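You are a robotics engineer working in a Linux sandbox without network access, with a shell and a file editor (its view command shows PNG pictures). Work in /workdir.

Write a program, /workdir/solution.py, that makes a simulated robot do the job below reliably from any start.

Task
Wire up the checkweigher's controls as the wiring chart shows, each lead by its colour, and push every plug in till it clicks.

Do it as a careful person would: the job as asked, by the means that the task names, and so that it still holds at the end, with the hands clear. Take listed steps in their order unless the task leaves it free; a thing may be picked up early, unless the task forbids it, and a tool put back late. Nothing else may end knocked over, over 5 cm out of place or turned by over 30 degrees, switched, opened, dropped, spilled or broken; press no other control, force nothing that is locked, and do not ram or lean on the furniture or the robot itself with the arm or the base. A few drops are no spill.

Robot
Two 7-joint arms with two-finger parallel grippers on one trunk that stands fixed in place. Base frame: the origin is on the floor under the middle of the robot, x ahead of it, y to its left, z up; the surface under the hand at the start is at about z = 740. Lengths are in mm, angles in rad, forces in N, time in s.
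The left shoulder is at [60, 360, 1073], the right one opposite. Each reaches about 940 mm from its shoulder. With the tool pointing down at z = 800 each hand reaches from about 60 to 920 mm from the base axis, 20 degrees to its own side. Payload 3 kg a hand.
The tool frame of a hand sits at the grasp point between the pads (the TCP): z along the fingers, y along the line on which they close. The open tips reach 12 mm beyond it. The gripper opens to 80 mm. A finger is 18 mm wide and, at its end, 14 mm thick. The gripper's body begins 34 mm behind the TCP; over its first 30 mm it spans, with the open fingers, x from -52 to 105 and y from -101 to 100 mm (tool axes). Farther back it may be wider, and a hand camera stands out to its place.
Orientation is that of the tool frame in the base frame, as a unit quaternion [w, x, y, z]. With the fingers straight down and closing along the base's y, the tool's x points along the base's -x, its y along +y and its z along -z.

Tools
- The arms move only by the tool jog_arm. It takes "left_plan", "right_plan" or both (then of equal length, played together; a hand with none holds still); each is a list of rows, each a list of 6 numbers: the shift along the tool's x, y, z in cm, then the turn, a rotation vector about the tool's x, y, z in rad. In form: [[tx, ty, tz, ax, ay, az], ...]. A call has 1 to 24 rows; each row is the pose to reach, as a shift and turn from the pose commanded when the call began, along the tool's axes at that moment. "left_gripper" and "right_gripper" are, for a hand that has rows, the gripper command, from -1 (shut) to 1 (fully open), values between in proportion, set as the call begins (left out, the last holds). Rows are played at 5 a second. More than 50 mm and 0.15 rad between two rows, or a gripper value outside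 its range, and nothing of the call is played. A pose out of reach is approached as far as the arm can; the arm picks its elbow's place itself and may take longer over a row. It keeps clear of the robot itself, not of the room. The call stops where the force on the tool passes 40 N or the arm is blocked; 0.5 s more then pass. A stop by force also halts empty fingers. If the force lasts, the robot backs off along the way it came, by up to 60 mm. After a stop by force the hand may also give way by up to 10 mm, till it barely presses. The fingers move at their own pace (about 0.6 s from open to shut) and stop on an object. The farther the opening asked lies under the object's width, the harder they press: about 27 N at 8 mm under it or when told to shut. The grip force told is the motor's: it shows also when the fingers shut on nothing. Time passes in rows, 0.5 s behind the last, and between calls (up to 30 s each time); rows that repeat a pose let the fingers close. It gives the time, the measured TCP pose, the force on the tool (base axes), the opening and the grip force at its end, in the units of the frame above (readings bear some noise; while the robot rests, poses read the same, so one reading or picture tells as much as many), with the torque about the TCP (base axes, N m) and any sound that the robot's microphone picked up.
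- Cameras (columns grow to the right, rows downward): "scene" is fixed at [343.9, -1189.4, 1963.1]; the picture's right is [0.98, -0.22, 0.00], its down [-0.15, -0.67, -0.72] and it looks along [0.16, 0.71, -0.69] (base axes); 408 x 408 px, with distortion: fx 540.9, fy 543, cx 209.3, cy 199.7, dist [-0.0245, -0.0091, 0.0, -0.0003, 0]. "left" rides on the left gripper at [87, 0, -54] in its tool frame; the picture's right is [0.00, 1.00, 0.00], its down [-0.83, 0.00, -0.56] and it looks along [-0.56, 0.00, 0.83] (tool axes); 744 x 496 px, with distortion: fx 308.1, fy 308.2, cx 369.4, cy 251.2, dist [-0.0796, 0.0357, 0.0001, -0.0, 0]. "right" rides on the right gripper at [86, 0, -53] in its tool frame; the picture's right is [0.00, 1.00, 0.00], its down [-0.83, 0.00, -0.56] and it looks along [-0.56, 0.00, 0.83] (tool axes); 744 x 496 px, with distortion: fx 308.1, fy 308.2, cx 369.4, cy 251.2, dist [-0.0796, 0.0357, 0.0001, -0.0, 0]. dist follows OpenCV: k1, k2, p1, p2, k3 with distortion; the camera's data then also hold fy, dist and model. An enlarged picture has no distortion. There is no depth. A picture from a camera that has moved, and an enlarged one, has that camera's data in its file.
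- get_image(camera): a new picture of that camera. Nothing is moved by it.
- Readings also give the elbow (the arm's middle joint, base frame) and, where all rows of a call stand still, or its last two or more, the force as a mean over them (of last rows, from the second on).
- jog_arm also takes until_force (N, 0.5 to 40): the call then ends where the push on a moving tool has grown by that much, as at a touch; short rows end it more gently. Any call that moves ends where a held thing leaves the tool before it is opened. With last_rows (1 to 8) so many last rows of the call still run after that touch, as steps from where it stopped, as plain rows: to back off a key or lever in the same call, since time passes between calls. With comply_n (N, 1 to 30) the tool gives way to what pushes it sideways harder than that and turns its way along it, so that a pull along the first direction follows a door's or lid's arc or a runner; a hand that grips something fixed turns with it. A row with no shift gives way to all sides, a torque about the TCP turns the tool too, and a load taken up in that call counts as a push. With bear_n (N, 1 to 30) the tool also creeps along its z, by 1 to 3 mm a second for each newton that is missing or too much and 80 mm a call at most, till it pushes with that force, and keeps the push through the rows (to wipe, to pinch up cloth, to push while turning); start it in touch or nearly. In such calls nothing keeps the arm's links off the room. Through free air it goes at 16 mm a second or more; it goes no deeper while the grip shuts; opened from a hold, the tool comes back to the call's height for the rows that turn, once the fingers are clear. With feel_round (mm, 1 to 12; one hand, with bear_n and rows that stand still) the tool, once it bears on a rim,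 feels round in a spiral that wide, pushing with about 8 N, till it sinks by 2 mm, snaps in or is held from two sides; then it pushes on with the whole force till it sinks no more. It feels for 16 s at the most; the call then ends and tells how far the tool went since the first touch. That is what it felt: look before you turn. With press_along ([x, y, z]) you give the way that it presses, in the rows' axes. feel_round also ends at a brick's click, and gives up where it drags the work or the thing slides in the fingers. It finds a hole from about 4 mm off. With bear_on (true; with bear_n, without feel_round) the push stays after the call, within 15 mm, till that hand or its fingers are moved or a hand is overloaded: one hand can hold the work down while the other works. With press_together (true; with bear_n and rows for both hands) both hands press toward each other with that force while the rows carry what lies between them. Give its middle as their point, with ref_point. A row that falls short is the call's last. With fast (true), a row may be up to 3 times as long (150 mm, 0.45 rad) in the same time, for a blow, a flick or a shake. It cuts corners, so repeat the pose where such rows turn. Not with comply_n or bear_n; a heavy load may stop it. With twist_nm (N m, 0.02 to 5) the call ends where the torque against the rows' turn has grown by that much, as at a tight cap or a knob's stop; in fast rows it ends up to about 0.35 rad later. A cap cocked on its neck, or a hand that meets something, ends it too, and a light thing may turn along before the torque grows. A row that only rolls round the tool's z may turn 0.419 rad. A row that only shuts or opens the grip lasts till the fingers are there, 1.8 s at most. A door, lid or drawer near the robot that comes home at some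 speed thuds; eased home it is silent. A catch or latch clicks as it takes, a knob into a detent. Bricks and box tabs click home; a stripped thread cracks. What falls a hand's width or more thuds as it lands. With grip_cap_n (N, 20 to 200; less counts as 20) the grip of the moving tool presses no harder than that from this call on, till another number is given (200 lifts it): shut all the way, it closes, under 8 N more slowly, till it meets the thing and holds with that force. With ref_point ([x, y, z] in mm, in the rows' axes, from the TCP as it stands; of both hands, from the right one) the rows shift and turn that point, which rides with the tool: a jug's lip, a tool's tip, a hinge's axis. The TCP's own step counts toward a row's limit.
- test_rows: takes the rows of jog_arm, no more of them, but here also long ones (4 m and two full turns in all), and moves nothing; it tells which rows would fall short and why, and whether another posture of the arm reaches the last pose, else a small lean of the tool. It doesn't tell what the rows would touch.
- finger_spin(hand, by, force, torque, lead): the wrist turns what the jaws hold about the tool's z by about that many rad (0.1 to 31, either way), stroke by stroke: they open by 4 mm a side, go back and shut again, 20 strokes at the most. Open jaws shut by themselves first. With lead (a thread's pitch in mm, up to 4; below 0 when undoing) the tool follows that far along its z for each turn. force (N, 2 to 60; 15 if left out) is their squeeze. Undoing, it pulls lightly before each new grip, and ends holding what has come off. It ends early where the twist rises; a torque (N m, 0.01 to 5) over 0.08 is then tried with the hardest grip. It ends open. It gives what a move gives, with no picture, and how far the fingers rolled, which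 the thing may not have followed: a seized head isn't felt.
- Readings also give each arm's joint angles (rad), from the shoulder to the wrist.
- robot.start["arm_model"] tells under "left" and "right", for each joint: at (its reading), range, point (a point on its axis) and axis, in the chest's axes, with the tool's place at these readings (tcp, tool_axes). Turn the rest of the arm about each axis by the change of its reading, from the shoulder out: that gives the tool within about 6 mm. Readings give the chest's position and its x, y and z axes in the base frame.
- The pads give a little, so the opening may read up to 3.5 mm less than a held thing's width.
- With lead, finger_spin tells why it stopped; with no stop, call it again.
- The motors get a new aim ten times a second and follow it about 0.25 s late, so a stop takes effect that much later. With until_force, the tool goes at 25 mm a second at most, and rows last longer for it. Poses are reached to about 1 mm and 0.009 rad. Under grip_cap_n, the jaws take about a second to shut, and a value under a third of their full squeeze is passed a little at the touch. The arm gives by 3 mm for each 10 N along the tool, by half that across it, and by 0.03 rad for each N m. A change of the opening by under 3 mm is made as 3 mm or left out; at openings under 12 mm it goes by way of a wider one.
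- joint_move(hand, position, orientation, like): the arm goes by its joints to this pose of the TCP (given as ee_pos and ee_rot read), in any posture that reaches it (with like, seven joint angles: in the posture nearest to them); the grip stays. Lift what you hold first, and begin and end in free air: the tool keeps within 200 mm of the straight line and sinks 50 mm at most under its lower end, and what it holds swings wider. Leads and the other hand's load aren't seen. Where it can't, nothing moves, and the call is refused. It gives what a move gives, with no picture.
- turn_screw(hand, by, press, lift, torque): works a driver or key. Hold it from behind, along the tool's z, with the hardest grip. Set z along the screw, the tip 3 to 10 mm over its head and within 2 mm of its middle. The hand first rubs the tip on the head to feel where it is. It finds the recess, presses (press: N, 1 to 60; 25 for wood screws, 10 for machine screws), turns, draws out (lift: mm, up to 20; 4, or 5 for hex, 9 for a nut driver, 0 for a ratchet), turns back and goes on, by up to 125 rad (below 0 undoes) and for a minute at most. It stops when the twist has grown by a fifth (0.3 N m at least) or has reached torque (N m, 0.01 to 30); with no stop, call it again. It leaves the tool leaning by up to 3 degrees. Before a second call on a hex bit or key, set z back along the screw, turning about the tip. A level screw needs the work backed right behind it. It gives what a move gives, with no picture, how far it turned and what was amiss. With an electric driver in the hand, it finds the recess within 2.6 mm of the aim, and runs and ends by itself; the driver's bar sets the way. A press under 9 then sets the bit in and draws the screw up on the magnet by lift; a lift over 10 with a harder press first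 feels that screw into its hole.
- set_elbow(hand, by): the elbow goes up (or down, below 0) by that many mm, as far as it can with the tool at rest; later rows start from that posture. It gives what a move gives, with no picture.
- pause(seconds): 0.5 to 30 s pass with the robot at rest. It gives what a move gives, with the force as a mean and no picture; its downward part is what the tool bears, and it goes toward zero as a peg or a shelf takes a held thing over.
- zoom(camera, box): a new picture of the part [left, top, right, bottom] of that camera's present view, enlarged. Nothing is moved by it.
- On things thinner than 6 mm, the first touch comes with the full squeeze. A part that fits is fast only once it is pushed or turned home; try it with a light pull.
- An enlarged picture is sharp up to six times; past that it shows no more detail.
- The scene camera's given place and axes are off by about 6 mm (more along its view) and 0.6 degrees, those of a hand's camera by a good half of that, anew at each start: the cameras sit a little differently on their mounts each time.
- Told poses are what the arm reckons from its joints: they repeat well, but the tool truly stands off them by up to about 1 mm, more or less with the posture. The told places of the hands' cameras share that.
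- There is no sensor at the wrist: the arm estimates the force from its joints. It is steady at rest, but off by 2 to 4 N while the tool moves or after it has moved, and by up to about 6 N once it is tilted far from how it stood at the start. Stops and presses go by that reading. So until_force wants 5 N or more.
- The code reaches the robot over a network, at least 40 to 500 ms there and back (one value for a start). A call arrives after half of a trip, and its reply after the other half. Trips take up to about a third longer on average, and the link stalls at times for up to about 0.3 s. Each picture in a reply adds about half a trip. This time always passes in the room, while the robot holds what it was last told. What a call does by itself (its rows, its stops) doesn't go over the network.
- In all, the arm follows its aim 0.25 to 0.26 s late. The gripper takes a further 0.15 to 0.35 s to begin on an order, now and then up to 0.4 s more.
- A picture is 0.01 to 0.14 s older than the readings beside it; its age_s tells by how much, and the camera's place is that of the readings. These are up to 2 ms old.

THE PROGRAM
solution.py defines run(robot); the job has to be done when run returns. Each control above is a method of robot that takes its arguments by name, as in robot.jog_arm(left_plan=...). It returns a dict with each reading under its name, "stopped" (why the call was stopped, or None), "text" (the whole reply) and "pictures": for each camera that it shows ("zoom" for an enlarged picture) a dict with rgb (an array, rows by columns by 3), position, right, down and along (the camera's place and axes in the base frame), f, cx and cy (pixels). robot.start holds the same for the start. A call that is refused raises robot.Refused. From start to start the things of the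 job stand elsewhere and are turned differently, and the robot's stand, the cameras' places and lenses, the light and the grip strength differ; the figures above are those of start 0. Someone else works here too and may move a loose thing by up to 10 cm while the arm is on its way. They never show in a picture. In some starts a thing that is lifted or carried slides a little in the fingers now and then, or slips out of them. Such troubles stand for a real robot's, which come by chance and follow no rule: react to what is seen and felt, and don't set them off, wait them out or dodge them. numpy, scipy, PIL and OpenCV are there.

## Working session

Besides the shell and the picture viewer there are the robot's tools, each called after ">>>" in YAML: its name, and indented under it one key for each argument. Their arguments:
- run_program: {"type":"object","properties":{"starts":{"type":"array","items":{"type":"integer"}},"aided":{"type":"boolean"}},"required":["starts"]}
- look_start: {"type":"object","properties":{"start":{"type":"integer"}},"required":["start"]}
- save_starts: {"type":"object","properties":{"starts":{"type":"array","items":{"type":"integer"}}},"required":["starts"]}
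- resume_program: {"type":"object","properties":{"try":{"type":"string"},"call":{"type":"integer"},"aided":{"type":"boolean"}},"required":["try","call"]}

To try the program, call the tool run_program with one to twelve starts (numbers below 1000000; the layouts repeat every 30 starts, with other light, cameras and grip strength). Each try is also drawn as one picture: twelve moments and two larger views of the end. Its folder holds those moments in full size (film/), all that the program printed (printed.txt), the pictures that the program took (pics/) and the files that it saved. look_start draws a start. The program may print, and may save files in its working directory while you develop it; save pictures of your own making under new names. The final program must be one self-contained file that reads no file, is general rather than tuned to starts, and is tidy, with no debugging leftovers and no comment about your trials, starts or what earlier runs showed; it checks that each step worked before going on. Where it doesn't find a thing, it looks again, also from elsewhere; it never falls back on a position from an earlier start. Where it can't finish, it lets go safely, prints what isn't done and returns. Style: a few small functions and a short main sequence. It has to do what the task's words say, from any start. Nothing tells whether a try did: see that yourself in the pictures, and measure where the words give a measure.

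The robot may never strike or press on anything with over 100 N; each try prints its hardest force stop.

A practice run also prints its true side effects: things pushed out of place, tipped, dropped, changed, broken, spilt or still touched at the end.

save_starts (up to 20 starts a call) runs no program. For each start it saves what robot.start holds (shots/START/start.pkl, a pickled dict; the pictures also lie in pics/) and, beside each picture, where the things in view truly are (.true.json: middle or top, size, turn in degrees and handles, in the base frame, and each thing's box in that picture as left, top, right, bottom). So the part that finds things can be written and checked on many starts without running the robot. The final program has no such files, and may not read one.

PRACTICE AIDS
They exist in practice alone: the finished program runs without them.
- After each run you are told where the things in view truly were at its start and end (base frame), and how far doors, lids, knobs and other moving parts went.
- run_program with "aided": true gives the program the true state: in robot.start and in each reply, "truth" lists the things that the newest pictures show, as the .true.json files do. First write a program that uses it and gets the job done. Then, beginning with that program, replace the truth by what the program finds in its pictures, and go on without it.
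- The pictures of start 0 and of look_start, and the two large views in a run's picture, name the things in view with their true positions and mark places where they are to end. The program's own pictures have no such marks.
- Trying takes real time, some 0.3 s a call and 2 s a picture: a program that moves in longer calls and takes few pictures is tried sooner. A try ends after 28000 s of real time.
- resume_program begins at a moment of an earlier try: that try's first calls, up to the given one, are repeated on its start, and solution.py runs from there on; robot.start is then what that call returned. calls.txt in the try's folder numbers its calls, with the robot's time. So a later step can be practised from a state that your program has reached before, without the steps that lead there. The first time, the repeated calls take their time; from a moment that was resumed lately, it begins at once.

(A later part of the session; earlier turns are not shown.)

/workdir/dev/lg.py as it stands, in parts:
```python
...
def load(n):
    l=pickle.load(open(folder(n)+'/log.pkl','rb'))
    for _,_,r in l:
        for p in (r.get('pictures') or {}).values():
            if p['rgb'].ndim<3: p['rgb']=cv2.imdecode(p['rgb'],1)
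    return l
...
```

```bash
cd /workdir; cat dev/p3.py
```

```text
# ---------------------------------------------------------------- the arms

class Arm:
    """One arm: the pose it was told (aim), what it last read, and its own calibration against the rail."""

    def __init__(self, robot, side):
        self.robot, self.side, self.sign = robot, side, 1 if side == "left" else -1
        self.mount, self.rail, self.heard = np.zeros(6), None, ""
        self.note(robot.start)
        self.aim, self.aim_axes = self.start, self.start_axes = self.position, self.axes

    def note(self, reply):
        w, x, y, z = reply[self.side + "_ee_rot"]
        self.position, self.axes = np.array(reply[self.side + "_ee_pos"]), Rotation.from_quat([x, y, z, w]).as_matrix()
        self.width, self.force = reply[self.side + "_width"], np.array(reply[self.side + "_wrist_force"])
        self.heard += " ".join(line for line in reply["text"].splitlines() if line.startswith("heard"))

    def move(self, *poses, opening=None, step=40.0, rest=0, **options):
        """Goes in straight lines through the poses (position, axes); tells whether it got through unstopped."""
        path, (position, axes) = [], (self.aim, self.aim_axes)
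        for goal, goal_axes in poses:
            turn = Rotation.from_matrix(axes.T @ goal_axes).as_rotvec()
            count = int(np.ceil(max(np.linalg.norm(goal - position) / step, np.linalg.norm(turn) / 0.13) - 1e-3))
            path += [(position + (goal - position) * k / count, axes @ Rotation.from_rotvec(turn * k / count).as_matrix())
                     for k in range(1, count + 1)]
            position, axes = goal, goal_axes
        path += [(position, axes)] * max(rest, not path)
        if opening is not None:
            options[self.side + "_gripper"] = opening / 40 - 1
        for first in range(0, len(path), 24):
            part = path[first:first + 24]
            options[self.side + "_plan"] = [
                np.r_[(p - self.aim) @ self.aim_axes / 10, Rotation.from_matrix(self.aim_axes.T @ a).as_rotvec()].tolist()
                for p, a in part]
            reply = self.robot.jog_arm(**options)
            self.note(reply)
            if reply["stopped"] or "out of reach" in reply["text"] or np.linalg.norm(self.position - part[-1][0]) > 15:
                self.aim, self.aim_axes = self.position, self.axes
                return False
            self.aim, self.aim_axes = part[-1]
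        return True

    def stand(self, position, axes, **options):
        """Goes to a pose and comes fully to rest there, as pictures and fine readings need."""
        return self.move((position, axes), rest=3, **options)

    def shift(self, by, **options):
        return self.move((self.aim + by, self.aim_axes), **options)

    def rise_to(self, height, **options):
        return self.shift(max(height - self.aim[2], 0) * UP, **options)

    def grip(self, opening):
        self.move(opening=opening, rest=2)

    def holds(self):
        return 12 < self.width < 15.5

    def look(self):
        return View(self.robot.get_image(camera=self.side)["pictures"][self.side], self.mount)

    def zoom(self, point, radius):
        """An enlarged view of what lies within radius (mm) of a point."""
        view = View(self.robot.start["pictures"][self.side], self.mount)
        as_at_start = self.start + self.start_axes @ ((point - self.position) @ self.axes)
        half = np.clip(radius * view.focal[0] / ((as_at_start - view.eye) @ view.axes[:, 2]), 55, 150)
        middle = np.clip(view.project(as_at_start), half, np.array(view.rgb.shape[1::-1]) - half)
        box = np.r_[middle - half, middle + half].astype(int).tolist()
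        return View(self.robot.zoom(camera=self.side, box=box)["pictures"]["zoom"], self.mount)

    def park(self):
        self.rise_to(TABLE_Z + 150)
        self.move((np.array([480.0, 480.0 * self.sign, TABLE_Z + 280]), tool_axes(0, 0)))


class Arms:
    """Both arms. One works at a time, while the other waits at its side."""

    def __init__(self, robot):
        self.left, self.right = Arm(robot, "left"), Arm(robot, "right")
        self.working = self.right

    def for_work_at(self, y):
        if y * self.working.sign < -25:
            self.working.park()
            self.working = self.left if y > 0 else self.right
        return self.working


def locate_rail(arm):
    for left, height in [(60, 170), (-60, 200), (200, 200), (60, 120)]:
        arm.stand(np.array([500.0, left, TABLE_Z + height]), tool_axes(0, 18))
        rail = find_rail(arm.look())
        if rail:
            return rail
    return None


def calibrate(arm, rail):
    """Looks at this arm's half of the rail from several sides, and fits rail and camera to what it sees."""
    inner, outer = (40, 230) if arm.side == "left" else (-60, -270)
    pictures = []
    for offset, allowed in ((0, 0.25), (-30, 1.0)):
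        for left, ahead, up, yaw, lean in [(inner, -70, 90, 35, 5), (inner, -90, 50, 0, LEAN),
                                           (outer, -90, 50, 0, LEAN), (outer, -70, 90, -35, 5)]:
            arm.stand(rail.point(ahead, left + offset * arm.sign, up), tool_axes(rail.yaw + yaw * arm.sign, lean))
            pictures.append(arm.look().picture)
        arm.rail, arm.mount, count, miss = fit_rail(pictures, rail, np.zeros(6))
        dbg("cal", arm.side, arm.rail.origin, arm.rail.yaw, arm.mount.round(3).tolist(), count, miss)
        if count >= 12 and miss < allowed:
            return True
    return False


def set_up(arms):
    """Finds the rail and calibrates both arms against it; tells whether that worked."""
    rail = locate_rail(arms.for_work_at(100))
    return bool(rail) and calibrate(arms.working, rail) and calibrate(arms.for_work_at(-100), arms.left.rail)


# ---------------------------------------------------------------- picking a plug up

def closer_look(arm, plug):
    """Fits the plug's outline, either way round, to an enlarged picture."""
    view = arm.zoom(plug.centre, 42)
    return max((fit_plug(view, Plug(plug.centre, way * plug.direction), LOOSE_LINES, 0.4, [8, 8, 9, 0, 0]) for way in (1, -1)),
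               key=lambda fitted: fitted.score)


def find_loose(arms, colour, sockets):
    """Looks, from several places if need be, for a loose plug for each of these sockets."""
    rail, found = arms.left.rail, []
    middle = np.mean([SOCKETS[name] for name in CHART[colour]])
    for ahead, left in [(-190, 0), (-130, 70), (-130, -70), (-260, 130), (-260, -130)]:
        arm = arms.for_work_at(rail.point(0, middle + left)[1])
        spot = arm.rail.point(ahead, middle + left, 150)
        arm.stand(np.array([max(spot[0], 440), *spot[1:]]), tool_axes(rail.yaw, 0), opening=60)
        for guess in TableMap(arm.look(), arm.rail).candidates(colour)[:len(sockets) + 2]:
            if all(np.linalg.norm(guess.centre - other.centre) > 25 for other in found):
                plug = closer_look(arm, guess)
                dbg(" seen", colour, rail.local(plug.centre)[:2], plug.yaw, guess.score, plug.score)
                found += [plug] if plug.score > 0.33 else []
                if len(found) == len(sockets):
                    return found
    return found


def next_move(rail, plugs, sockets):
    """Pairs plugs and sockets so that the lead stays untwisted, and picks the pair to do first."""
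    lefts = [rail.local(plug.centre)[1] for plug in plugs]
    if len(plugs) == 1:
        return plugs[0], min(sockets, key=lambda name: abs(SOCKETS[name] - lefts[0]))

    def trouble(pair):
        own, other, socket = lefts[pair[0]], lefts[1 - pair[0]], SOCKETS[pair[1]]
        return abs(socket - own) + 1000 * ((socket - other) * np.sign(own - other) < 45)

    index, name = min(zip(np.argsort(lefts), sorted(sockets, key=SOCKETS.get)), key=trouble)
    return plugs[index], name


def hand_clear(rail, positions, axes):
    """Whether the hand's body, with its TCP at these positions, stays off the devices and the plugs in them."""
    corners = np.array([(x, y, -37) for x in (-23, 23) for y in (-102, -50, 0, 50, 102)] + [(-52, -18, -48), (-52, 18, -48)])
    ahead, _, up = np.moveaxis(rail.local(positions[..., None, :] + corners @ axes.T), -1, 0)
    return ((ahead < -44) | ((ahead < -2) & (up > 10))).all(-1)


def way_in(table, plug, colour, hanging, yaw, opening, tried):
    """The fingers' way to the plug: down at a spot free of cables, sideways into line with it, then along it.

    Cables that lie over or beside the plug are so pushed aside, not caught between the fingers.
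    """
    along, across, reach = heading(yaw), heading(yaw + 90), int(opening / 2 + 15)
    grip = np.array([*(plug.centre - 2 * along)[:2], GRIP_Z])
    clutter = table.clutter(plug, colour, hanging,
                            plane_grid(plug.centre, along, np.arange(-70.0, 106), across, np.arange(-125.0, 126)))
    covered = cv2.matchTemplate(clutter.astype(np.float32), np.ones((36, 2 * reach + 1), np.float32), cv2.TM_CCORR)
    ahead, left = np.mgrid[-50:91, reach - 125:126 - reach]
    in_line = grip + ahead[..., None] * along
    spots, over_plug = in_line + left[..., None] * across, (np.abs(left) > 3) & (np.abs(ahead) < 40)
    # A cable pushed away from the rail soon comes taut, so spots ahead of the plug cost more than those behind it.
    cost = 2 * np.maximum(covered - 25, 0) + np.abs(left) + np.maximum(1.1 * ahead, -0.7 * ahead) + 40 * over_plug
    cost += sum(70 * (np.linalg.norm((spots - spot)[..., :2], axis=-1) < 15) for spot in tried)
    for points in (spots, in_line):
        cost[table.rail.local(points)[..., 0] > max(-60, table.rail.local(grip)[0] + 3)] = np.inf
        cost[~hand_clear(table.rail, points, tool_axes(yaw, LEAN))] = np.inf
    best = np.unravel_index(cost.argmin(), cost.shape)
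    dbg("  entry", ahead[best], left[best], "covered", covered[50, 125 - reach], "->", covered[best])
    low = (2 if ahead[best] > 0 else 5) * UP
    level = 18 * UP if over_plug[best] else low
    return [spots[best] + level, in_line[best] + level, in_line[best] + low, grip + low, grip]


def pick(arm, plug, colour, hanging, tried):
    """Takes the plug by its body and lifts it; tells whether it is in the fingers. Notes failed ways in tried."""
    yaw = np.clip(plug.yaw, -60, 60)
    arm.stand(plug.centre + 15 * heading(yaw) + 130 * UP, tool_axes(yaw, 0), opening=60)
    table = TableMap(arm.look(), arm.rail)
    guess = next((p for p in table.candidates(colour) if np.linalg.norm(p.centre - plug.centre) < 14), plug)
    plug = closer_look(arm, guess)
    dbg("  close", arm.rail.local(plug.centre)[:2], plug.yaw, guess.score, plug.score)
    yaws = [plug.yaw - np.sign(plug.yaw) * less for less in (0, 10, 20, 30, 40)]
    yaws = [y for y in yaws if abs(y) < 80 and hand_clear(arm.rail, plug.centre + (GRIP_Z - PLUG_Z) * UP, tool_axes(y, LEAN))]
    if plug.score < 0.28 or not yaws:
        return False
    axes, opening = tool_axes(yaws[0], LEAN), 23 + 0.55 * abs(yaws[0] - plug.yaw)
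    way = way_in(table, plug, colour, hanging, yaws[0], opening, tried)
    arm.move(*[(np.array([*way[0][:2], z]), axes) for z in (TABLE_Z + 100, TABLE_Z + 40)], opening=opening, step=25)
    if arm.move(*[(point, axes) for point in way[:-1]], step=4, until_force=7):
        arm.move((way[-1], axes), step=2, until_force=7)
    if np.linalg.norm((arm.position - way[-1])[:2]) < 5 and arm.position[2] < GRIP_Z + 11:
        arm.grip(0)
    dbg("  grasp", arm.position - way[-1], arm.width, arm.force)
    if not arm.holds():
        tried.append(way[0])
        arm.grip(opening)
        arm.rise_to(CARRY_Z + 30, step=20)
        return False
    # Out the same way but further back, which draws the plug's nose from under any cable before it is lifted.
    low, back = arm.aim[2] + 4, -22 * heading(yaws[0])
    arm.move(*[(np.array([*point[:2], z]), axes) for point, z in
               [(way[-1], low), (way[1] + back, low), (way[0] + back, low), (way[0] + back, low + 16)]], step=8)
    arm.rise_to(CARRY_Z, step=15)
    return True


def put_down(arm, spot, socket):
    """Lays a held plug on the table near spot, a little towards its socket, and opens the fingers."""
    if arm.width > 3:
        ahead, left, _ = arm.rail.local(spot)
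        place = arm.rail.point(np.clip(ahead, -170, -95), left + np.clip(SOCKETS[socket] - left, -15, 15), -SOCKET_Z)
        axes = tool_axes(arm.rail.yaw, LEAN)
        arm.rise_to(CARRY_Z, step=15)
        arm.move((place + CARRY_Z * UP, axes), (place + (GRIP_Z + 22) * UP, axes), step=15)
        arm.move((place + (GRIP_Z + 1) * UP, axes), step=3, until_force=7)
    arm.grip(25)
    arm.rise_to(CARRY_Z + 30, step=20)


# ---------------------------------------------------------------- plugging in

def held_plug(arm):
    """The plug in the fingers as the hand's camera sees it, or None if it doesn't sit well enough to be pushed."""
    expected = Plug(arm.position + 2 * arm.rail.axes[0] - (GRIP_Z - PLUG_Z) * UP, arm.rail.axes[0])
    plug = fit_plug(arm.zoom(expected.centre, 22), expected, HELD_LINES, 0.16, [7, 2, 0, 8, 8])
    ahead, _, up = expected.axes @ (plug.centre - expected.centre)
    dbg("  held", expected.axes @ (plug.centre - expected.centre), plug.pitch, plug.score, arm.width)
    return plug if plug.score > 0.3 and abs(ahead) < 6.5 and -3 < up < 6 and abs(plug.pitch) < 8 else None


def let_go(arm):
    """Takes the push off a seated plug, opens the fingers and lifts them clear."""
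    into = arm.rail.axes[0]
    arm.shift(((arm.position - arm.aim) @ into + 1) * into, step=5)
    arm.grip(25)
    arm.shift(55 * UP - 8 * into, step=20)


def plug_in(arm, name):
    """Carries the held plug to the socket and pushes it in; tells whether it clicked."""
    rail, into = arm.rail, arm.rail.axes[0]
    for left, up in [(0, 0), (0, 0), (0, 1.5), (0, -1.5)]:
        if not arm.stand(rail.point(-56, SOCKETS[name], CARRY_Z - SOCKET_Z), tool_axes(rail.yaw, LEAN), step=20):
            return False
        plug = held_plug(arm) if arm.holds() else None
        if not plug:
            return False
        tip = (plug.centre + PIN_TIP * plug.direction - arm.position) @ arm.axes
        axes, mouth = tool_axes(rail.yaw, LEAN - plug.pitch), rail.point(0, SOCKETS[name] + left, up)
        if not arm.move(*[(mouth - back * into - axes @ tip, axes) for back in (16, 5)], step=10, rest=2):
            return False
        arm.shift(mouth - 3.5 * into - (arm.position + arm.axes @ tip), step=3)
        arm.heard = ""
        dbg("  before", rail.local(arm.position + arm.axes @ tip) - [0, SOCKETS[name], 0], arm.force)
        for depth in (20, 4, 4):
            unstopped = arm.shift(depth * into, step=3, rest=1)
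            dbg("  push", rail.local(arm.position + arm.axes @ tip) - [0, SOCKETS[name], 0], arm.force, arm.width, arm.heard)
            if "snap" in arm.heard:
                let_go(arm)
                return True
            if not unstopped or arm.force @ into < -28:
                break
        arm.move((mouth - 16 * into - axes @ tip, axes), step=6)
    return False


def wire_lead(arms, colour, wired):
    """Plugs in whichever ends of this lead are still loose, and adds their sockets to wired."""
    tried = []
    for _ in range(8):
        sockets = [name for name in CHART[colour] if name not in wired]
        plugs = sockets and find_loose(arms, colour, sockets)
        if not plugs:
            return
        plug, socket = next_move(arms.left.rail, plugs, sockets)
        arm = arms.for_work_at((plug.centre[1] + arms.left.rail.socket(socket)[1]) / 2)
        dbg(colour, socket, arm.side)
        if pick(arm, plug, colour, {c for c, names in CHART.items() if wired.intersection(names)}, tried):
            spot = arm.aim
            if plug_in(arm, socket):
                wired.add(socket)
            else:
                put_down(arm, spot, socket)


# ---------------------------------------------------------------- checking

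def seated_plug(arm, name):
    """The plug in this socket as seen from above, or None."""
    rail = arm.rail
    arm.stand(rail.point(-30, SOCKETS[name], 105), tool_axes(rail.yaw, 0), opening=60)
    expected = Plug(rail.point(SEATED - 1, SOCKETS[name]), rail.axes[0])
    plug = fit_plug(arm.zoom(expected.centre, 36), expected, SEATED_LINES, 0.3, [8, 4, 5, 0, 0])
    dbg(" check", name, rail.local(plug.centre) - [SEATED, SOCKETS[name], 0], plug.yaw, plug.score)
    return plug if plug.score > 0.275 else None


def push_home(arm, plug):
    """Takes a plug that stands out of its socket by its body and pushes it in."""
    into, axes = arm.rail.axes[0], tool_axes(arm.rail.yaw, LEAN)
    grip = plug.centre - 3 * into + (GRIP_Z - PLUG_Z) * UP
    arm.move((grip + 55 * UP - 8 * into, axes), (grip + 22 * UP, axes), opening=25, step=20)
    if arm.move((grip, axes), step=4, until_force=8):
        arm.grip(0)
        if arm.holds():
            arm.shift((SEATED - arm.rail.local(plug.centre)[0] + 7) * into, step=3, rest=1)
    let_go(arm)


def is_home(arms, name):
    """Looks whether the socket's plug is fully in; one that has crept out is pushed again."""
    arm = arms.for_work_at(arms.left.rail.socket(name)[1])
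    for allowed in (0.7, 1.3, 1.8):
        plug = seated_plug(arm, name)
        if not plug:
            return False
        if arm.rail.local(plug.centre)[0] > SEATED - allowed:
            return True
        push_home(arm, plug)
    return False


def run(robot):
    arms, wired = Arms(robot), set()
    if not set_up(arms):
        print("The rail's sockets could not be located.")
    else:
        for _ in range(3):
            for colour in CHART:
                wire_lead(arms, colour, wired)
            wired = {name for name in sorted(wired, key=SOCKETS.get) if is_home(arms, name)}
            if len(wired) == len(SOCKETS):
                break
    arms.working.park()
    for colour, names in CHART.items():
        for name in names:
            if name not in wired:
                print(f"Not done: the {colour} lead is not plugged into {name}.")
```

```bash
cd /workdir; cat dev/rec.py dev/mk.sh dev/sm.py dev/lg.py dev/pics.py dev/ent.py; ls runs; nproc
```

```text
_run = run
LOG, OUT = [], []


def dbg(*items):
    def text(x):
        if isinstance(x, np.ndarray): return "[" + " ".join(f"{v:.1f}" for v in x) + "]"
        if isinstance(x, (float, np.floating)): return f"{x:.2f}"
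        return str(x)
    OUT.append(" ".join([f"#{len(LOG) - 1}", *map(text, items)]))


def run(robot):
    import pickle
    LOG.append(("start", {}, robot.start))

    class Rec:
        start, Refused = robot.start, robot.Refused

        def __getattr__(self, name):
            def call(**kw):
                r = getattr(robot, name)(**kw)
                keep = dict(r)
                if r.get("pictures"):
                    keep["pictures"] = {k: dict(p, rgb=cv2.imencode(".jpg", p["rgb"], [1, 97])[1]) for k, p in r["pictures"].items()}
                LOG.append((name, dict(kw), keep))
                heard = [l for l in r["text"].splitlines() if l.startswith("heard")]
                if (heard and heard != ["heard: snap"]) or r.get("stopped") or "out of reach" in r["text"]:
                    dbg("   !", heard, (r.get("stopped") or "")[:170], "OUT OF REACH" * ("out of reach" in r["text"]))
                return r
            return call
    try:
        _run(Rec())
    finally:
        open("dbg.txt", "w").write("\n".join(OUT) + "\n")
        pickle.dump(LOG, open("log.pkl", "wb"))
cd /workdir && cat dev/p1.py dev/p2.py dev/p3.py dev/rec.py > solution.py && python3 -c "import ast;ast.parse(open('solution.py').read())"
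# summary of runs: python3 dev/sm.py RUN
import sys,glob,re,numpy as np
for d in sorted(glob.glob(f'/workdir/runs/{int(sys.argv[1]):03d}_*'),key=lambda d:int(d.split('start')[-1])):
    T=open(d+'/dbg.txt').read().splitlines(); print('=====',d.split('/')[-1],T[-1].split()[0],open(d+'/printed.txt').read()[-600:])
    num=lambda t:[float(x) for x in re.findall(r'-?\d+\.?\d*',t.split(' ',1)[1].replace('port ','port_').replace('port_1','').replace('port_2','').replace('port_3','').replace('port_4','').replace('port_5',''))]
    cur=''
    for t in T:
        w=t.split(); k=w[1]; v=num(t); odd=False
        if k=='cal': odd=v[-1]>0.15
        elif k=='seen': odd=v[-1]<0.38
        elif k=='close': odd=v[-1]<0.38 or abs(v[2])>55
        elif k=='entry': odd=abs(v[0])+abs(v[1])>3 or v[-1]>40
        elif k=='grasp': odd=max(map(abs,v[:3]))>1.8 or not 12.5<v[3]<14.5 or max(map(abs,v[4:]))>6
        elif k=='held': odd=abs(v[0])>2.5 or abs(v[1])>1 or abs(v[2])>1.8 or abs(v[3])>2.5 or v[4]<0.42
        elif k=='before': odd=max(abs(v[1]),abs(v[2]))>1.2
        elif k=='push': odd='snap' not in t or v[3]<-30
        elif k=='check': odd=v[0]<-0.7 or v[0]>0.9 or v[-1]<0.33
        elif k=='!': odd=True
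        else: cur=' '.join(w[1:]); continue
        if odd: print(t[:150],' <',cur if k not in('seen','check','cal') else '','>')
import pickle,sys,glob,re,numpy as np,cv2
def folder(n):
    a,_,b=str(n).partition(':')
    return glob.glob(f'/workdir/runs/{int(a):03d}_start{b or "*"}')[0]
def load(n):
    l=pickle.load(open(folder(n)+'/log.pkl','rb'))
    for _,_,r in l:
        for p in (r.get('pictures') or {}).values():
            if p['rgb'].ndim<3: p['rgb']=cv2.imdecode(p['rgb'],1)
    return l
def cal(n):
    out={}
    for t in open(folder(n)+'/dbg.txt'):
        m=re.match(r'#\d+ cal (\w+) \[(\S+) (\S+) \S+\] (\S+) (\[.*\])',t)
        if m: out[m[1]]=((float(m[2]),float(m[3]),float(m[4])),np.array(eval(m[5])))
    return out
if __name__=='__main__':
    l=load(sys.argv[1])
    for i in range(int(sys.argv[2]),int(sys.argv[3])+1):
        n,kw,r=l[i]
        s='left' if 'left_plan' in kw else 'right'
        if n=='jog_arm':
            print(i,r['time'],len(kw[s+'_plan']),{k:v for k,v in kw.items() if 'plan' not in k},r[s+'_ee_pos'],r[s+'_wrist_force'],r[s+'_width'],(r['stopped'] or '')[:90],[t for t in r['text'].splitlines() if t.startswith('heard')],
              [(t['centre'],t['yaw'],t['tilt']) for t in r.get('truth',[]) if len(sys.argv)>4 and t['name']==sys.argv[4]+' plug'])
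        else: print(i,n,kw)
# python3 dev/pics.py RUN:START i j k ... : pictures of these calls, upright
import sys; sys.path.insert(0,'dev')
from lg import *
l=load(sys.argv[1]); ims=[]
for i in map(int,sys.argv[2:]):
    im=list(l[i][2]['pictures'].values())[0]['rgb'][::-1,::-1]
    im=cv2.resize(im,None,fx=440/im.shape[0],fy=440/im.shape[0],interpolation=cv2.INTER_AREA); cv2.putText(im,str(i),(5,20),0,.7,(255,0,255),2); ims.append(im)
rows=[[]]
for im in ims:
    if sum(x.shape[1] for x in rows[-1])+im.shape[1]>1800: rows.append([])
    rows[-1].append(im)
rows=[np.hstack(r) for r in rows]; W=max(r.shape[1] for r in rows)
cv2.imwrite('v/a.png',np.vstack([np.pad(r,((0,0),(0,W-r.shape[1]),(0,0))) for r in rows])[...,::-1])
# python3 dev/ent.py RUN:START ... : every close look with an offset entry
import sys; sys.path.insert(0,'dev')
from lg import *
exec(open('dev/p1.py').read()+open('dev/p2.py').read())
ims=[]
for n in sys.argv[1:]:
    l=load(n); C=cal(n); txt=open(folder(n)+'/dbg.txt').read()
    for m in re.finditer(r'#\d+ (\w+) [\w ]+ (left|right)\n#(\d+)   close \[(\S+) (\S+)\] (\S+).*\n#\d+   entry (\S+) (\S+) covered (\S+)',txt):
        if float(m[9])<20: continue
        rail=Rail(*C[m[2]][0]); i=int(m[3])-1; v=View(l[i][2]['pictures'][m[2]],C[m[2]][1])
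        c=rail.point(float(m[4]),float(m[5]),PLUG_Z-SOCKET_Z); a,b=heading(float(m[6])),heading(float(m[6])+90)
        S=1.7; g=plane_grid(c,-a,np.arange(-125,75,1/S),-b,np.arange(-100,100,1/S)); im=v.sample(v.rgb,g).copy()
        px=lambda s,t:(int((100-t)*S),int((125-s)*S)); ds,dt=float(m[7]),float(m[8])
        cv2.rectangle(im,px(ds-20,dt-26),px(ds+15,dt+26),(255,0,255),1)
        cv2.putText(im,f'{n} #{i} {m[9]}',(5,20),0,.6,(255,255,255),2); ims.append(im)
while len(ims)%5: ims.append(ims[0]*0)
cv2.imwrite('v/a.png',np.vstack([np.hstack(ims[i:i+5]) for i in range(0,len(ims),5)])[...,::-1])
002_start0
003_start0
004_start0
005_start0
006_start0
007_start0
008_start0
009_start0
010_start0
010_start6
011_start0
011_start16
011_start7
012_start1
012_start10
012_start11
012_start2
012_start3
012_start4
012_start5
012_start7
012_start8
012_start9
2
```

```bash
cd /workdir; cat runs/012_start4/dbg.txt | tail -90
```

```text
#189   entry -40 14 covered 162.40 -> 25.01
#193   grasp [-0.2 0.4 3.1] 0.00 [-0.7 -0.9 8.4]
#198  seen red [-110.7 -190.7] -49.57 0.62 0.50
#198 red belt encoder right
#201   close [-111.4 -190.7] -50.35 0.65 0.48
#201   entry 18 -3 covered 147.68 -> 22.79
#205   grasp [-0.3 -0.6 -0.1] 13.40 [0.2 -0.9 2.2]
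#209   held [-1.1 -0.5 -0.1] 0.39 0.62 13.40
#211   before [-3.8 -0.2 -0.4] [-0.4 1.2 0.1]
#212   push [8.9 0.4 -0.4] [-19.5 1.6 6.2] 13.40 heard: snap
#218  seen black [-102.9 -362.0] 18.39 0.70 0.57
#219  seen black [-128.8 -282.3] 18.03 0.70 0.52
#219 black warning beacon right
#222   close [-103.4 -362.0] 17.34 0.88 0.59
#222   entry 0 0 covered 0.00 -> 0.00
#226   grasp [-0.4 -0.3 -0.6] 13.60 [0.8 0.2 0.1]
#230   held [1.1 -0.9 0.9] -0.05 0.58 13.40
#232   before [-3.0 -0.4 0.4] [0.3 0.1 -0.1]
#233   push [9.6 -0.1 -0.3] [-19.3 0.8 5.2] 13.60 heard: snap
#239  seen black [-120.0 -268.7] 23.87 0.66 0.49
#239 black port 5 right
#242   close [-120.5 -268.5] 23.81 0.71 0.59
#242   entry 0 0 covered 0.00 -> 0.00
#246   grasp [-0.5 -0.1 -0.5] 13.60 [0.8 -0.5 0.8]
#250   held [1.1 -0.8 0.9] 0.05 0.57 13.60
#252   before [-3.3 -0.1 0.1] [0.2 1.0 0.1]
#253   push [9.3 0.2 -0.1] [-19.6 -3.1 3.5] 13.60 heard: snap
#257    ! []  OUT OF REACH
#258  check warning beacon [1.6 0.1 0.0] -0.37 0.01
#259    ! []  OUT OF REACH
#260  check belt encoder [0.6 0.2 0.0] -2.63 0.39
#261    ! []  OUT OF REACH
#262  check reject valve [0.1 0.3 0.0] -0.05 0.45
#263    ! []  OUT OF REACH
#264  check port 5 [-0.1 -0.2 0.0] 0.35 0.39
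#265    ! []  OUT OF REACH
#266  check port 4 [-0.5 -0.4 0.0] 0.69 0.41
#267    ! []  OUT OF REACH
#268  check port 3 [0.1 -0.5 0.0] -0.82 0.41
#269    ! []  OUT OF REACH
#270  check port 2 [0.3 -0.8 0.0] -0.20 0.15
#271    ! []  OUT OF REACH
#272    ! []  OUT OF REACH
#274  check port 1 [0.1 -0.0 0.0] 0.16 0.42
#276  check load cell [-0.7 0.1 0.0] 0.16 0.46
#278  check photo eye [-0.2 -0.3 0.0] -0.03 0.49
#281  seen yellow [-26.8 31.3] 159.34 0.33 0.25
#286  seen yellow [-24.6 30.7] 171.49 0.32 0.23
#293    ! []  OUT OF REACH
#295    ! []  OUT OF REACH
#297    ! []  OUT OF REACH
#299    ! []  OUT OF REACH
#301    ! []  OUT OF REACH
#303  seen black [-50.1 -365.0] 146.68 0.26 0.29
#304    ! []  OUT OF REACH
#305  check belt encoder [0.0 0.0 0.0] -0.87 0.51
#306    ! []  OUT OF REACH
#307  check reject valve [0.4 0.3 0.0] 0.19 0.52
#308    ! []  OUT OF REACH
#309  check port 5 [-0.1 -0.1 0.0] 0.31 0.39
#310    ! []  OUT OF REACH
#311  check port 4 [-0.3 -0.4 0.0] 0.89 0.41
#312    ! []  OUT OF REACH
#313  check port 3 [0.1 -0.2 0.0] 0.27 0.41
#315    ! []  OUT OF REACH
#317  check port 1 [0.2 0.1 0.0] 0.21 0.42
#319  check load cell [-0.7 0.1 0.0] 0.13 0.45
#321  check photo eye [-0.1 0.1 0.0] 0.02 0.48
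#324  seen yellow [-27.1 31.3] 159.30 0.35 0.24
#327  seen yellow [-25.5 18.9] 158.06 0.26 0.23
#330  seen yellow [-26.5 38.6] 163.50 0.30 0.24
#337    ! []  OUT OF REACH
#339    ! []  OUT OF REACH
#341    ! []  OUT OF REACH
#343    ! []  OUT OF REACH
#345    ! []  OUT OF REACH
#347    ! []  OUT OF REACH
#348  check belt encoder [-0.3 0.2 0.0] -0.73 0.50
#349    ! []  OUT OF REACH
#350  check reject valve [0.0 0.3 0.0] 0.07 0.51
#351    ! []  OUT OF REACH
#352  check port 5 [0.1 0.0 0.0] 0.23 0.37
#353    ! []  OUT OF REACH
#354  check port 4 [0.0 -0.1 0.0] 0.91 0.40
#355    ! []  OUT OF REACH
#356  check port 3 [-0.3 -0.7 0.0] 0.62 0.41
#358    ! []  OUT OF REACH
#360  check port 1 [0.3 0.0 0.0] 0.18 0.43
#362  check load cell [-0.6 0.1 0.0] 0.15 0.45
#364  check photo eye [-0.5 -0.2 0.0] 0.00 0.49
```

```bash
cd /workdir; python3 - <<'E'
import sys; sys.path.insert(0,'dev')
from lg import *
l=load('12:4')
print(l[0][2]['arm_model']['right'])
print([k for k in l[257][2]])
for i in list(range(0,280)):
    n,kw,r=l[i]
    if n=='jog_arm' and 'right_plan' in kw and (i%6==0 or i>250):
        print(i,r['right_ee_pos'],r['right_joint angles'],r['right_elbow'])
print(l[257][2]['text'])
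E
```

```text
{'at': [0.03054, -0.15499, 0.05952, 2.16229, 0.0103, 1.13394, 0.08552], 'range': [[-2.86234, 2.86234], [-1.72788, 1.72788], [-2.86234, 2.86234], [0.10472, 3.03687], [-2.86234, 2.86234], [-0.57596, 3.12414], [-3.64774, 2.07694]], 'point': [[60.0, -360.0, 0.0], [60.0, -360.0, 0.0], [11.2, -361.5, 312.2], [92.4, -354.1, 324.9], [473.8, -320.7, 237.3], [473.8, -320.7, 237.3], [561.5, -313.2, 130.3]], 'axis': [[0.0, 0.0, 1.0], [-0.0306, 0.9995, 0.0], [-0.1544, -0.0047, 0.988], [-0.0893, 0.996, -0.0092], [0.9029, 0.0771, -0.4229], [-0.085, 0.9964, 0.0001], [0.0002, 0.0002, -1.0]], 'slides': [False, False, False, False, False, False, False], 'tcp': [561.5, -313.2, 30.3], 'tool_axes': [[-1.0, 0.0004, -0.0002], [0.0004, 1.0, 0.0002], [0.0002, 0.0002, -1.0]]}
['stopped', 'text', 'time', 'left_ee_pos', 'left_ee_rot', 'left_wrist_force', 'left_ft_torque', 'left_width', 'left_finger_force', 'left_joint angles', 'left_elbow', 'right_ee_pos', 'right_ee_rot', 'right_wrist_force', 'right_ft_torque', 'right_width', 'right_finger_force', 'right_joint angles', 'right_elbow', 'right hand out of reach, approached as far as the arm can', "right joints allow a turn about the tool's z of", 'chest position', 'chest axes', 'truth', 'pictures']
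30 [567.9, -76.4, 779.7] [0.304, 0.606, 0.098, 2.105, -1.534, 0.15, 1.728] [294.1, -278.0, 1286.0]
36 [604.5, -200.7, 817.8] [0.143, 0.482, 0.012, 2.211, -1.421, 0.072, 1.559] [277.0, -328.2, 1314.9]
42 [639.4, -200.6, 788.2] [0.08, 0.618, 0.072, 2.082, -1.333, 0.094, 1.443] [308.8, -334.1, 1283.0]
54 [550.4, -2.3, 774.9] [0.44, 0.667, 0.065, 2.032, -1.414, 0.072, 1.464] [293.2, -243.9, 1270.1]
60 [638.0, -62.2, 788.1] [0.302, 0.693, 0.122, 1.936, -1.105, 0.26, 1.424] [310.0, -271.1, 1264.1]
150 [469.8, -155.2, 929.3] [-0.15, -0.042, 0.616, 2.525, 0.037, 0.648, 0.435] [120.0, -321.1, 1392.0]
162 [531.3, -75.2, 847.1] [-0.091, 0.435, 0.503, 2.293, -1.484, 0.194, 1.401] [261.1, -338.1, 1329.0]
174 [538.7, -107.8, 774.6] [0.033, 0.574, 0.377, 2.217, -1.672, 0.356, 1.981] [294.9, -321.9, 1296.0]
180 [638.5, -20.2, 788.0] [0.115, 0.787, 0.419, 1.836, -1.337, 0.452, 1.567] [331.1, -295.0, 1243.2]
192 [522.6, -163.9, 758.9] [1.11, 0.672, -0.628, 2.498, -0.192, -0.225, 1.075] [214.0, -159.0, 1279.0]
204 [547.3, -210.8, 755.5] [1.201, 0.744, -0.71, 2.377, 0.201, 0.133, 1.323] [204.0, -137.0, 1262.9]
210 [625.4, -290.8, 787.8] [0.293, 0.574, -0.23, 2.335, -0.398, -0.197, 0.534] [293.9, -308.9, 1295.0]
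216 [470.4, -240.5, 928.9] [0.07, -0.119, 0.218, 2.623, 0.04, 0.635, 0.257] [100.9, -339.1, 1396.1]
228 [533.7, -391.3, 816.5] [-0.815, 0.447, 0.763, 2.653, 0.438, -0.265, -0.913] [231.9, -458.9, 1332.0]
234 [637.6, -375.3, 787.0] [-0.108, 0.599, 0.215, 2.258, 0.775, -0.199, -0.75] [304.9, -369.0, 1289.0]
240 [553.3, -283.5, 876.3] [0.915, 0.26, -0.735, 2.395, 0.33, 0.576, -0.497] [189.0, -283.0, 1363.0]
246 [537.4, -290.5, 755.2] [0.487, 0.543, -0.218, 2.283, 2.208, 0.192, -2.274] [273.9, -266.8, 1302.0]
251 [623.0, -105.0, 786.7] [0.391, 0.855, 0.279, 1.621, 2.129, -0.508, -1.738] [320.0, -228.1, 1221.1]
252 [624.8, -104.3, 787.3] [0.386, 0.86, 0.286, 1.609, 2.131, -0.515, -1.747] [321.2, -228.9, 1219.1]
253 [637.5, -103.9, 787.4] [0.333, 0.913, 0.344, 1.518, 2.143, -0.572, -1.819] [331.8, -236.0, 1205.1]
254 [637.4, -104.0, 787.2] [0.361, 0.899, 0.304, 1.529, 2.175, -0.545, -1.829] [329.1, -232.1, 1207.9]
255 [638.5, -104.2, 787.2] [0.358, 0.902, 0.305, 1.525, 2.175, -0.546, -1.833] [329.2, -233.0, 1207.1]
256 [630.6, -104.1, 841.9] [0.386, 0.777, 0.257, 1.559, 2.349, -0.574, -1.979] [310.2, -236.1, 1241.7]
257 [628.8, -172.7, 851.4] [0.36, 0.719, 0.044, 1.555, 2.864, -0.572, -2.541] [312.0, -262.0, 1256.0]
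259 [627.6, -178.4, 852.2] [0.34, 0.712, 0.056, 1.566, 2.864, -0.572, -2.553] [311.9, -266.0, 1258.0]
261 [627.7, -178.5, 852.1] [0.34, 0.712, 0.056, 1.566, 2.864, -0.574, -2.553] [311.9, -266.0, 1258.0]
263 [626.9, -177.3, 852.1] [0.333, 0.709, 0.063, 1.573, 2.869, -0.565, -2.557] [311.9, -268.0, 1260.2]
265 [625.7, -175.6, 851.9] [0.339, 0.709, 0.061, 1.573, 2.868, -0.567, -2.55] [311.0, -266.0, 1259.0]
267 [624.6, -172.3, 852.1] [0.346, 0.709, 0.061, 1.573, 2.864, -0.567, -2.541] [310.9, -265.0, 1259.1]
269 [624.0, -169.3, 852.1] [0.353, 0.709, 0.061, 1.571, 2.862, -0.569, -2.534] [310.1, -262.9, 1259.1]
271 [623.1, -169.9, 861.0] [0.333, 0.688, 0.079, 1.583, 2.862, -0.572, -2.548] [308.1, -267.1, 1264.8]
272 [602.9, -209.6, 879.2] [0.223, 0.581, 0.133, 1.717, 2.868, -0.562, -2.611] [292.9, -296.0, 1292.1]
time: 398.1
left_ee_pos: [479.7, 480.0, 1019.7]
left_ee_rot: [0.001, 0.001, 1.0, 0.0]
left_wrist_force: [0.2, 0.5, -0.5]
left_ft_torque: [0.06, -0.01, -0.05]
left_width: 25.3
left_finger_force: 0.0
left_joint angles: [-0.117, -0.272, -0.159, 2.508, -0.054, 0.902, -0.239]
left_elbow: [51.9, 372.1, 1399.2]
right_ee_pos: [628.8, -172.7, 851.4]
right_ee_rot: [0.166, 0.001, 0.986, 0.002]
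right_wrist_force: [0.6, 1.0, 1.0]
right_ft_torque: [0.02, 0.31, -0.12]
right_width: 59.6
right_finger_force: 0.1
right_joint angles: [0.36, 0.719, 0.044, 1.555, 2.864, -0.572, -2.541]
right_elbow: [312.0, -262.0, 1256.0]
right hand out of reach, approached as far as the arm can: row 2 (row 2: joint 5, 6 at its end (1 is at the shoulder); short by 10.0 mm and 0.017 rad)
right joints allow a turn about the tool's z of: [4.538, -1.222]
chest position: [-0.0, -0.0, 1073.0]
chest axes: [[1.0, 0.0, 0.0], [0.0, 1.0, 0.0], [0.0, 0.0, 1.0]]
```

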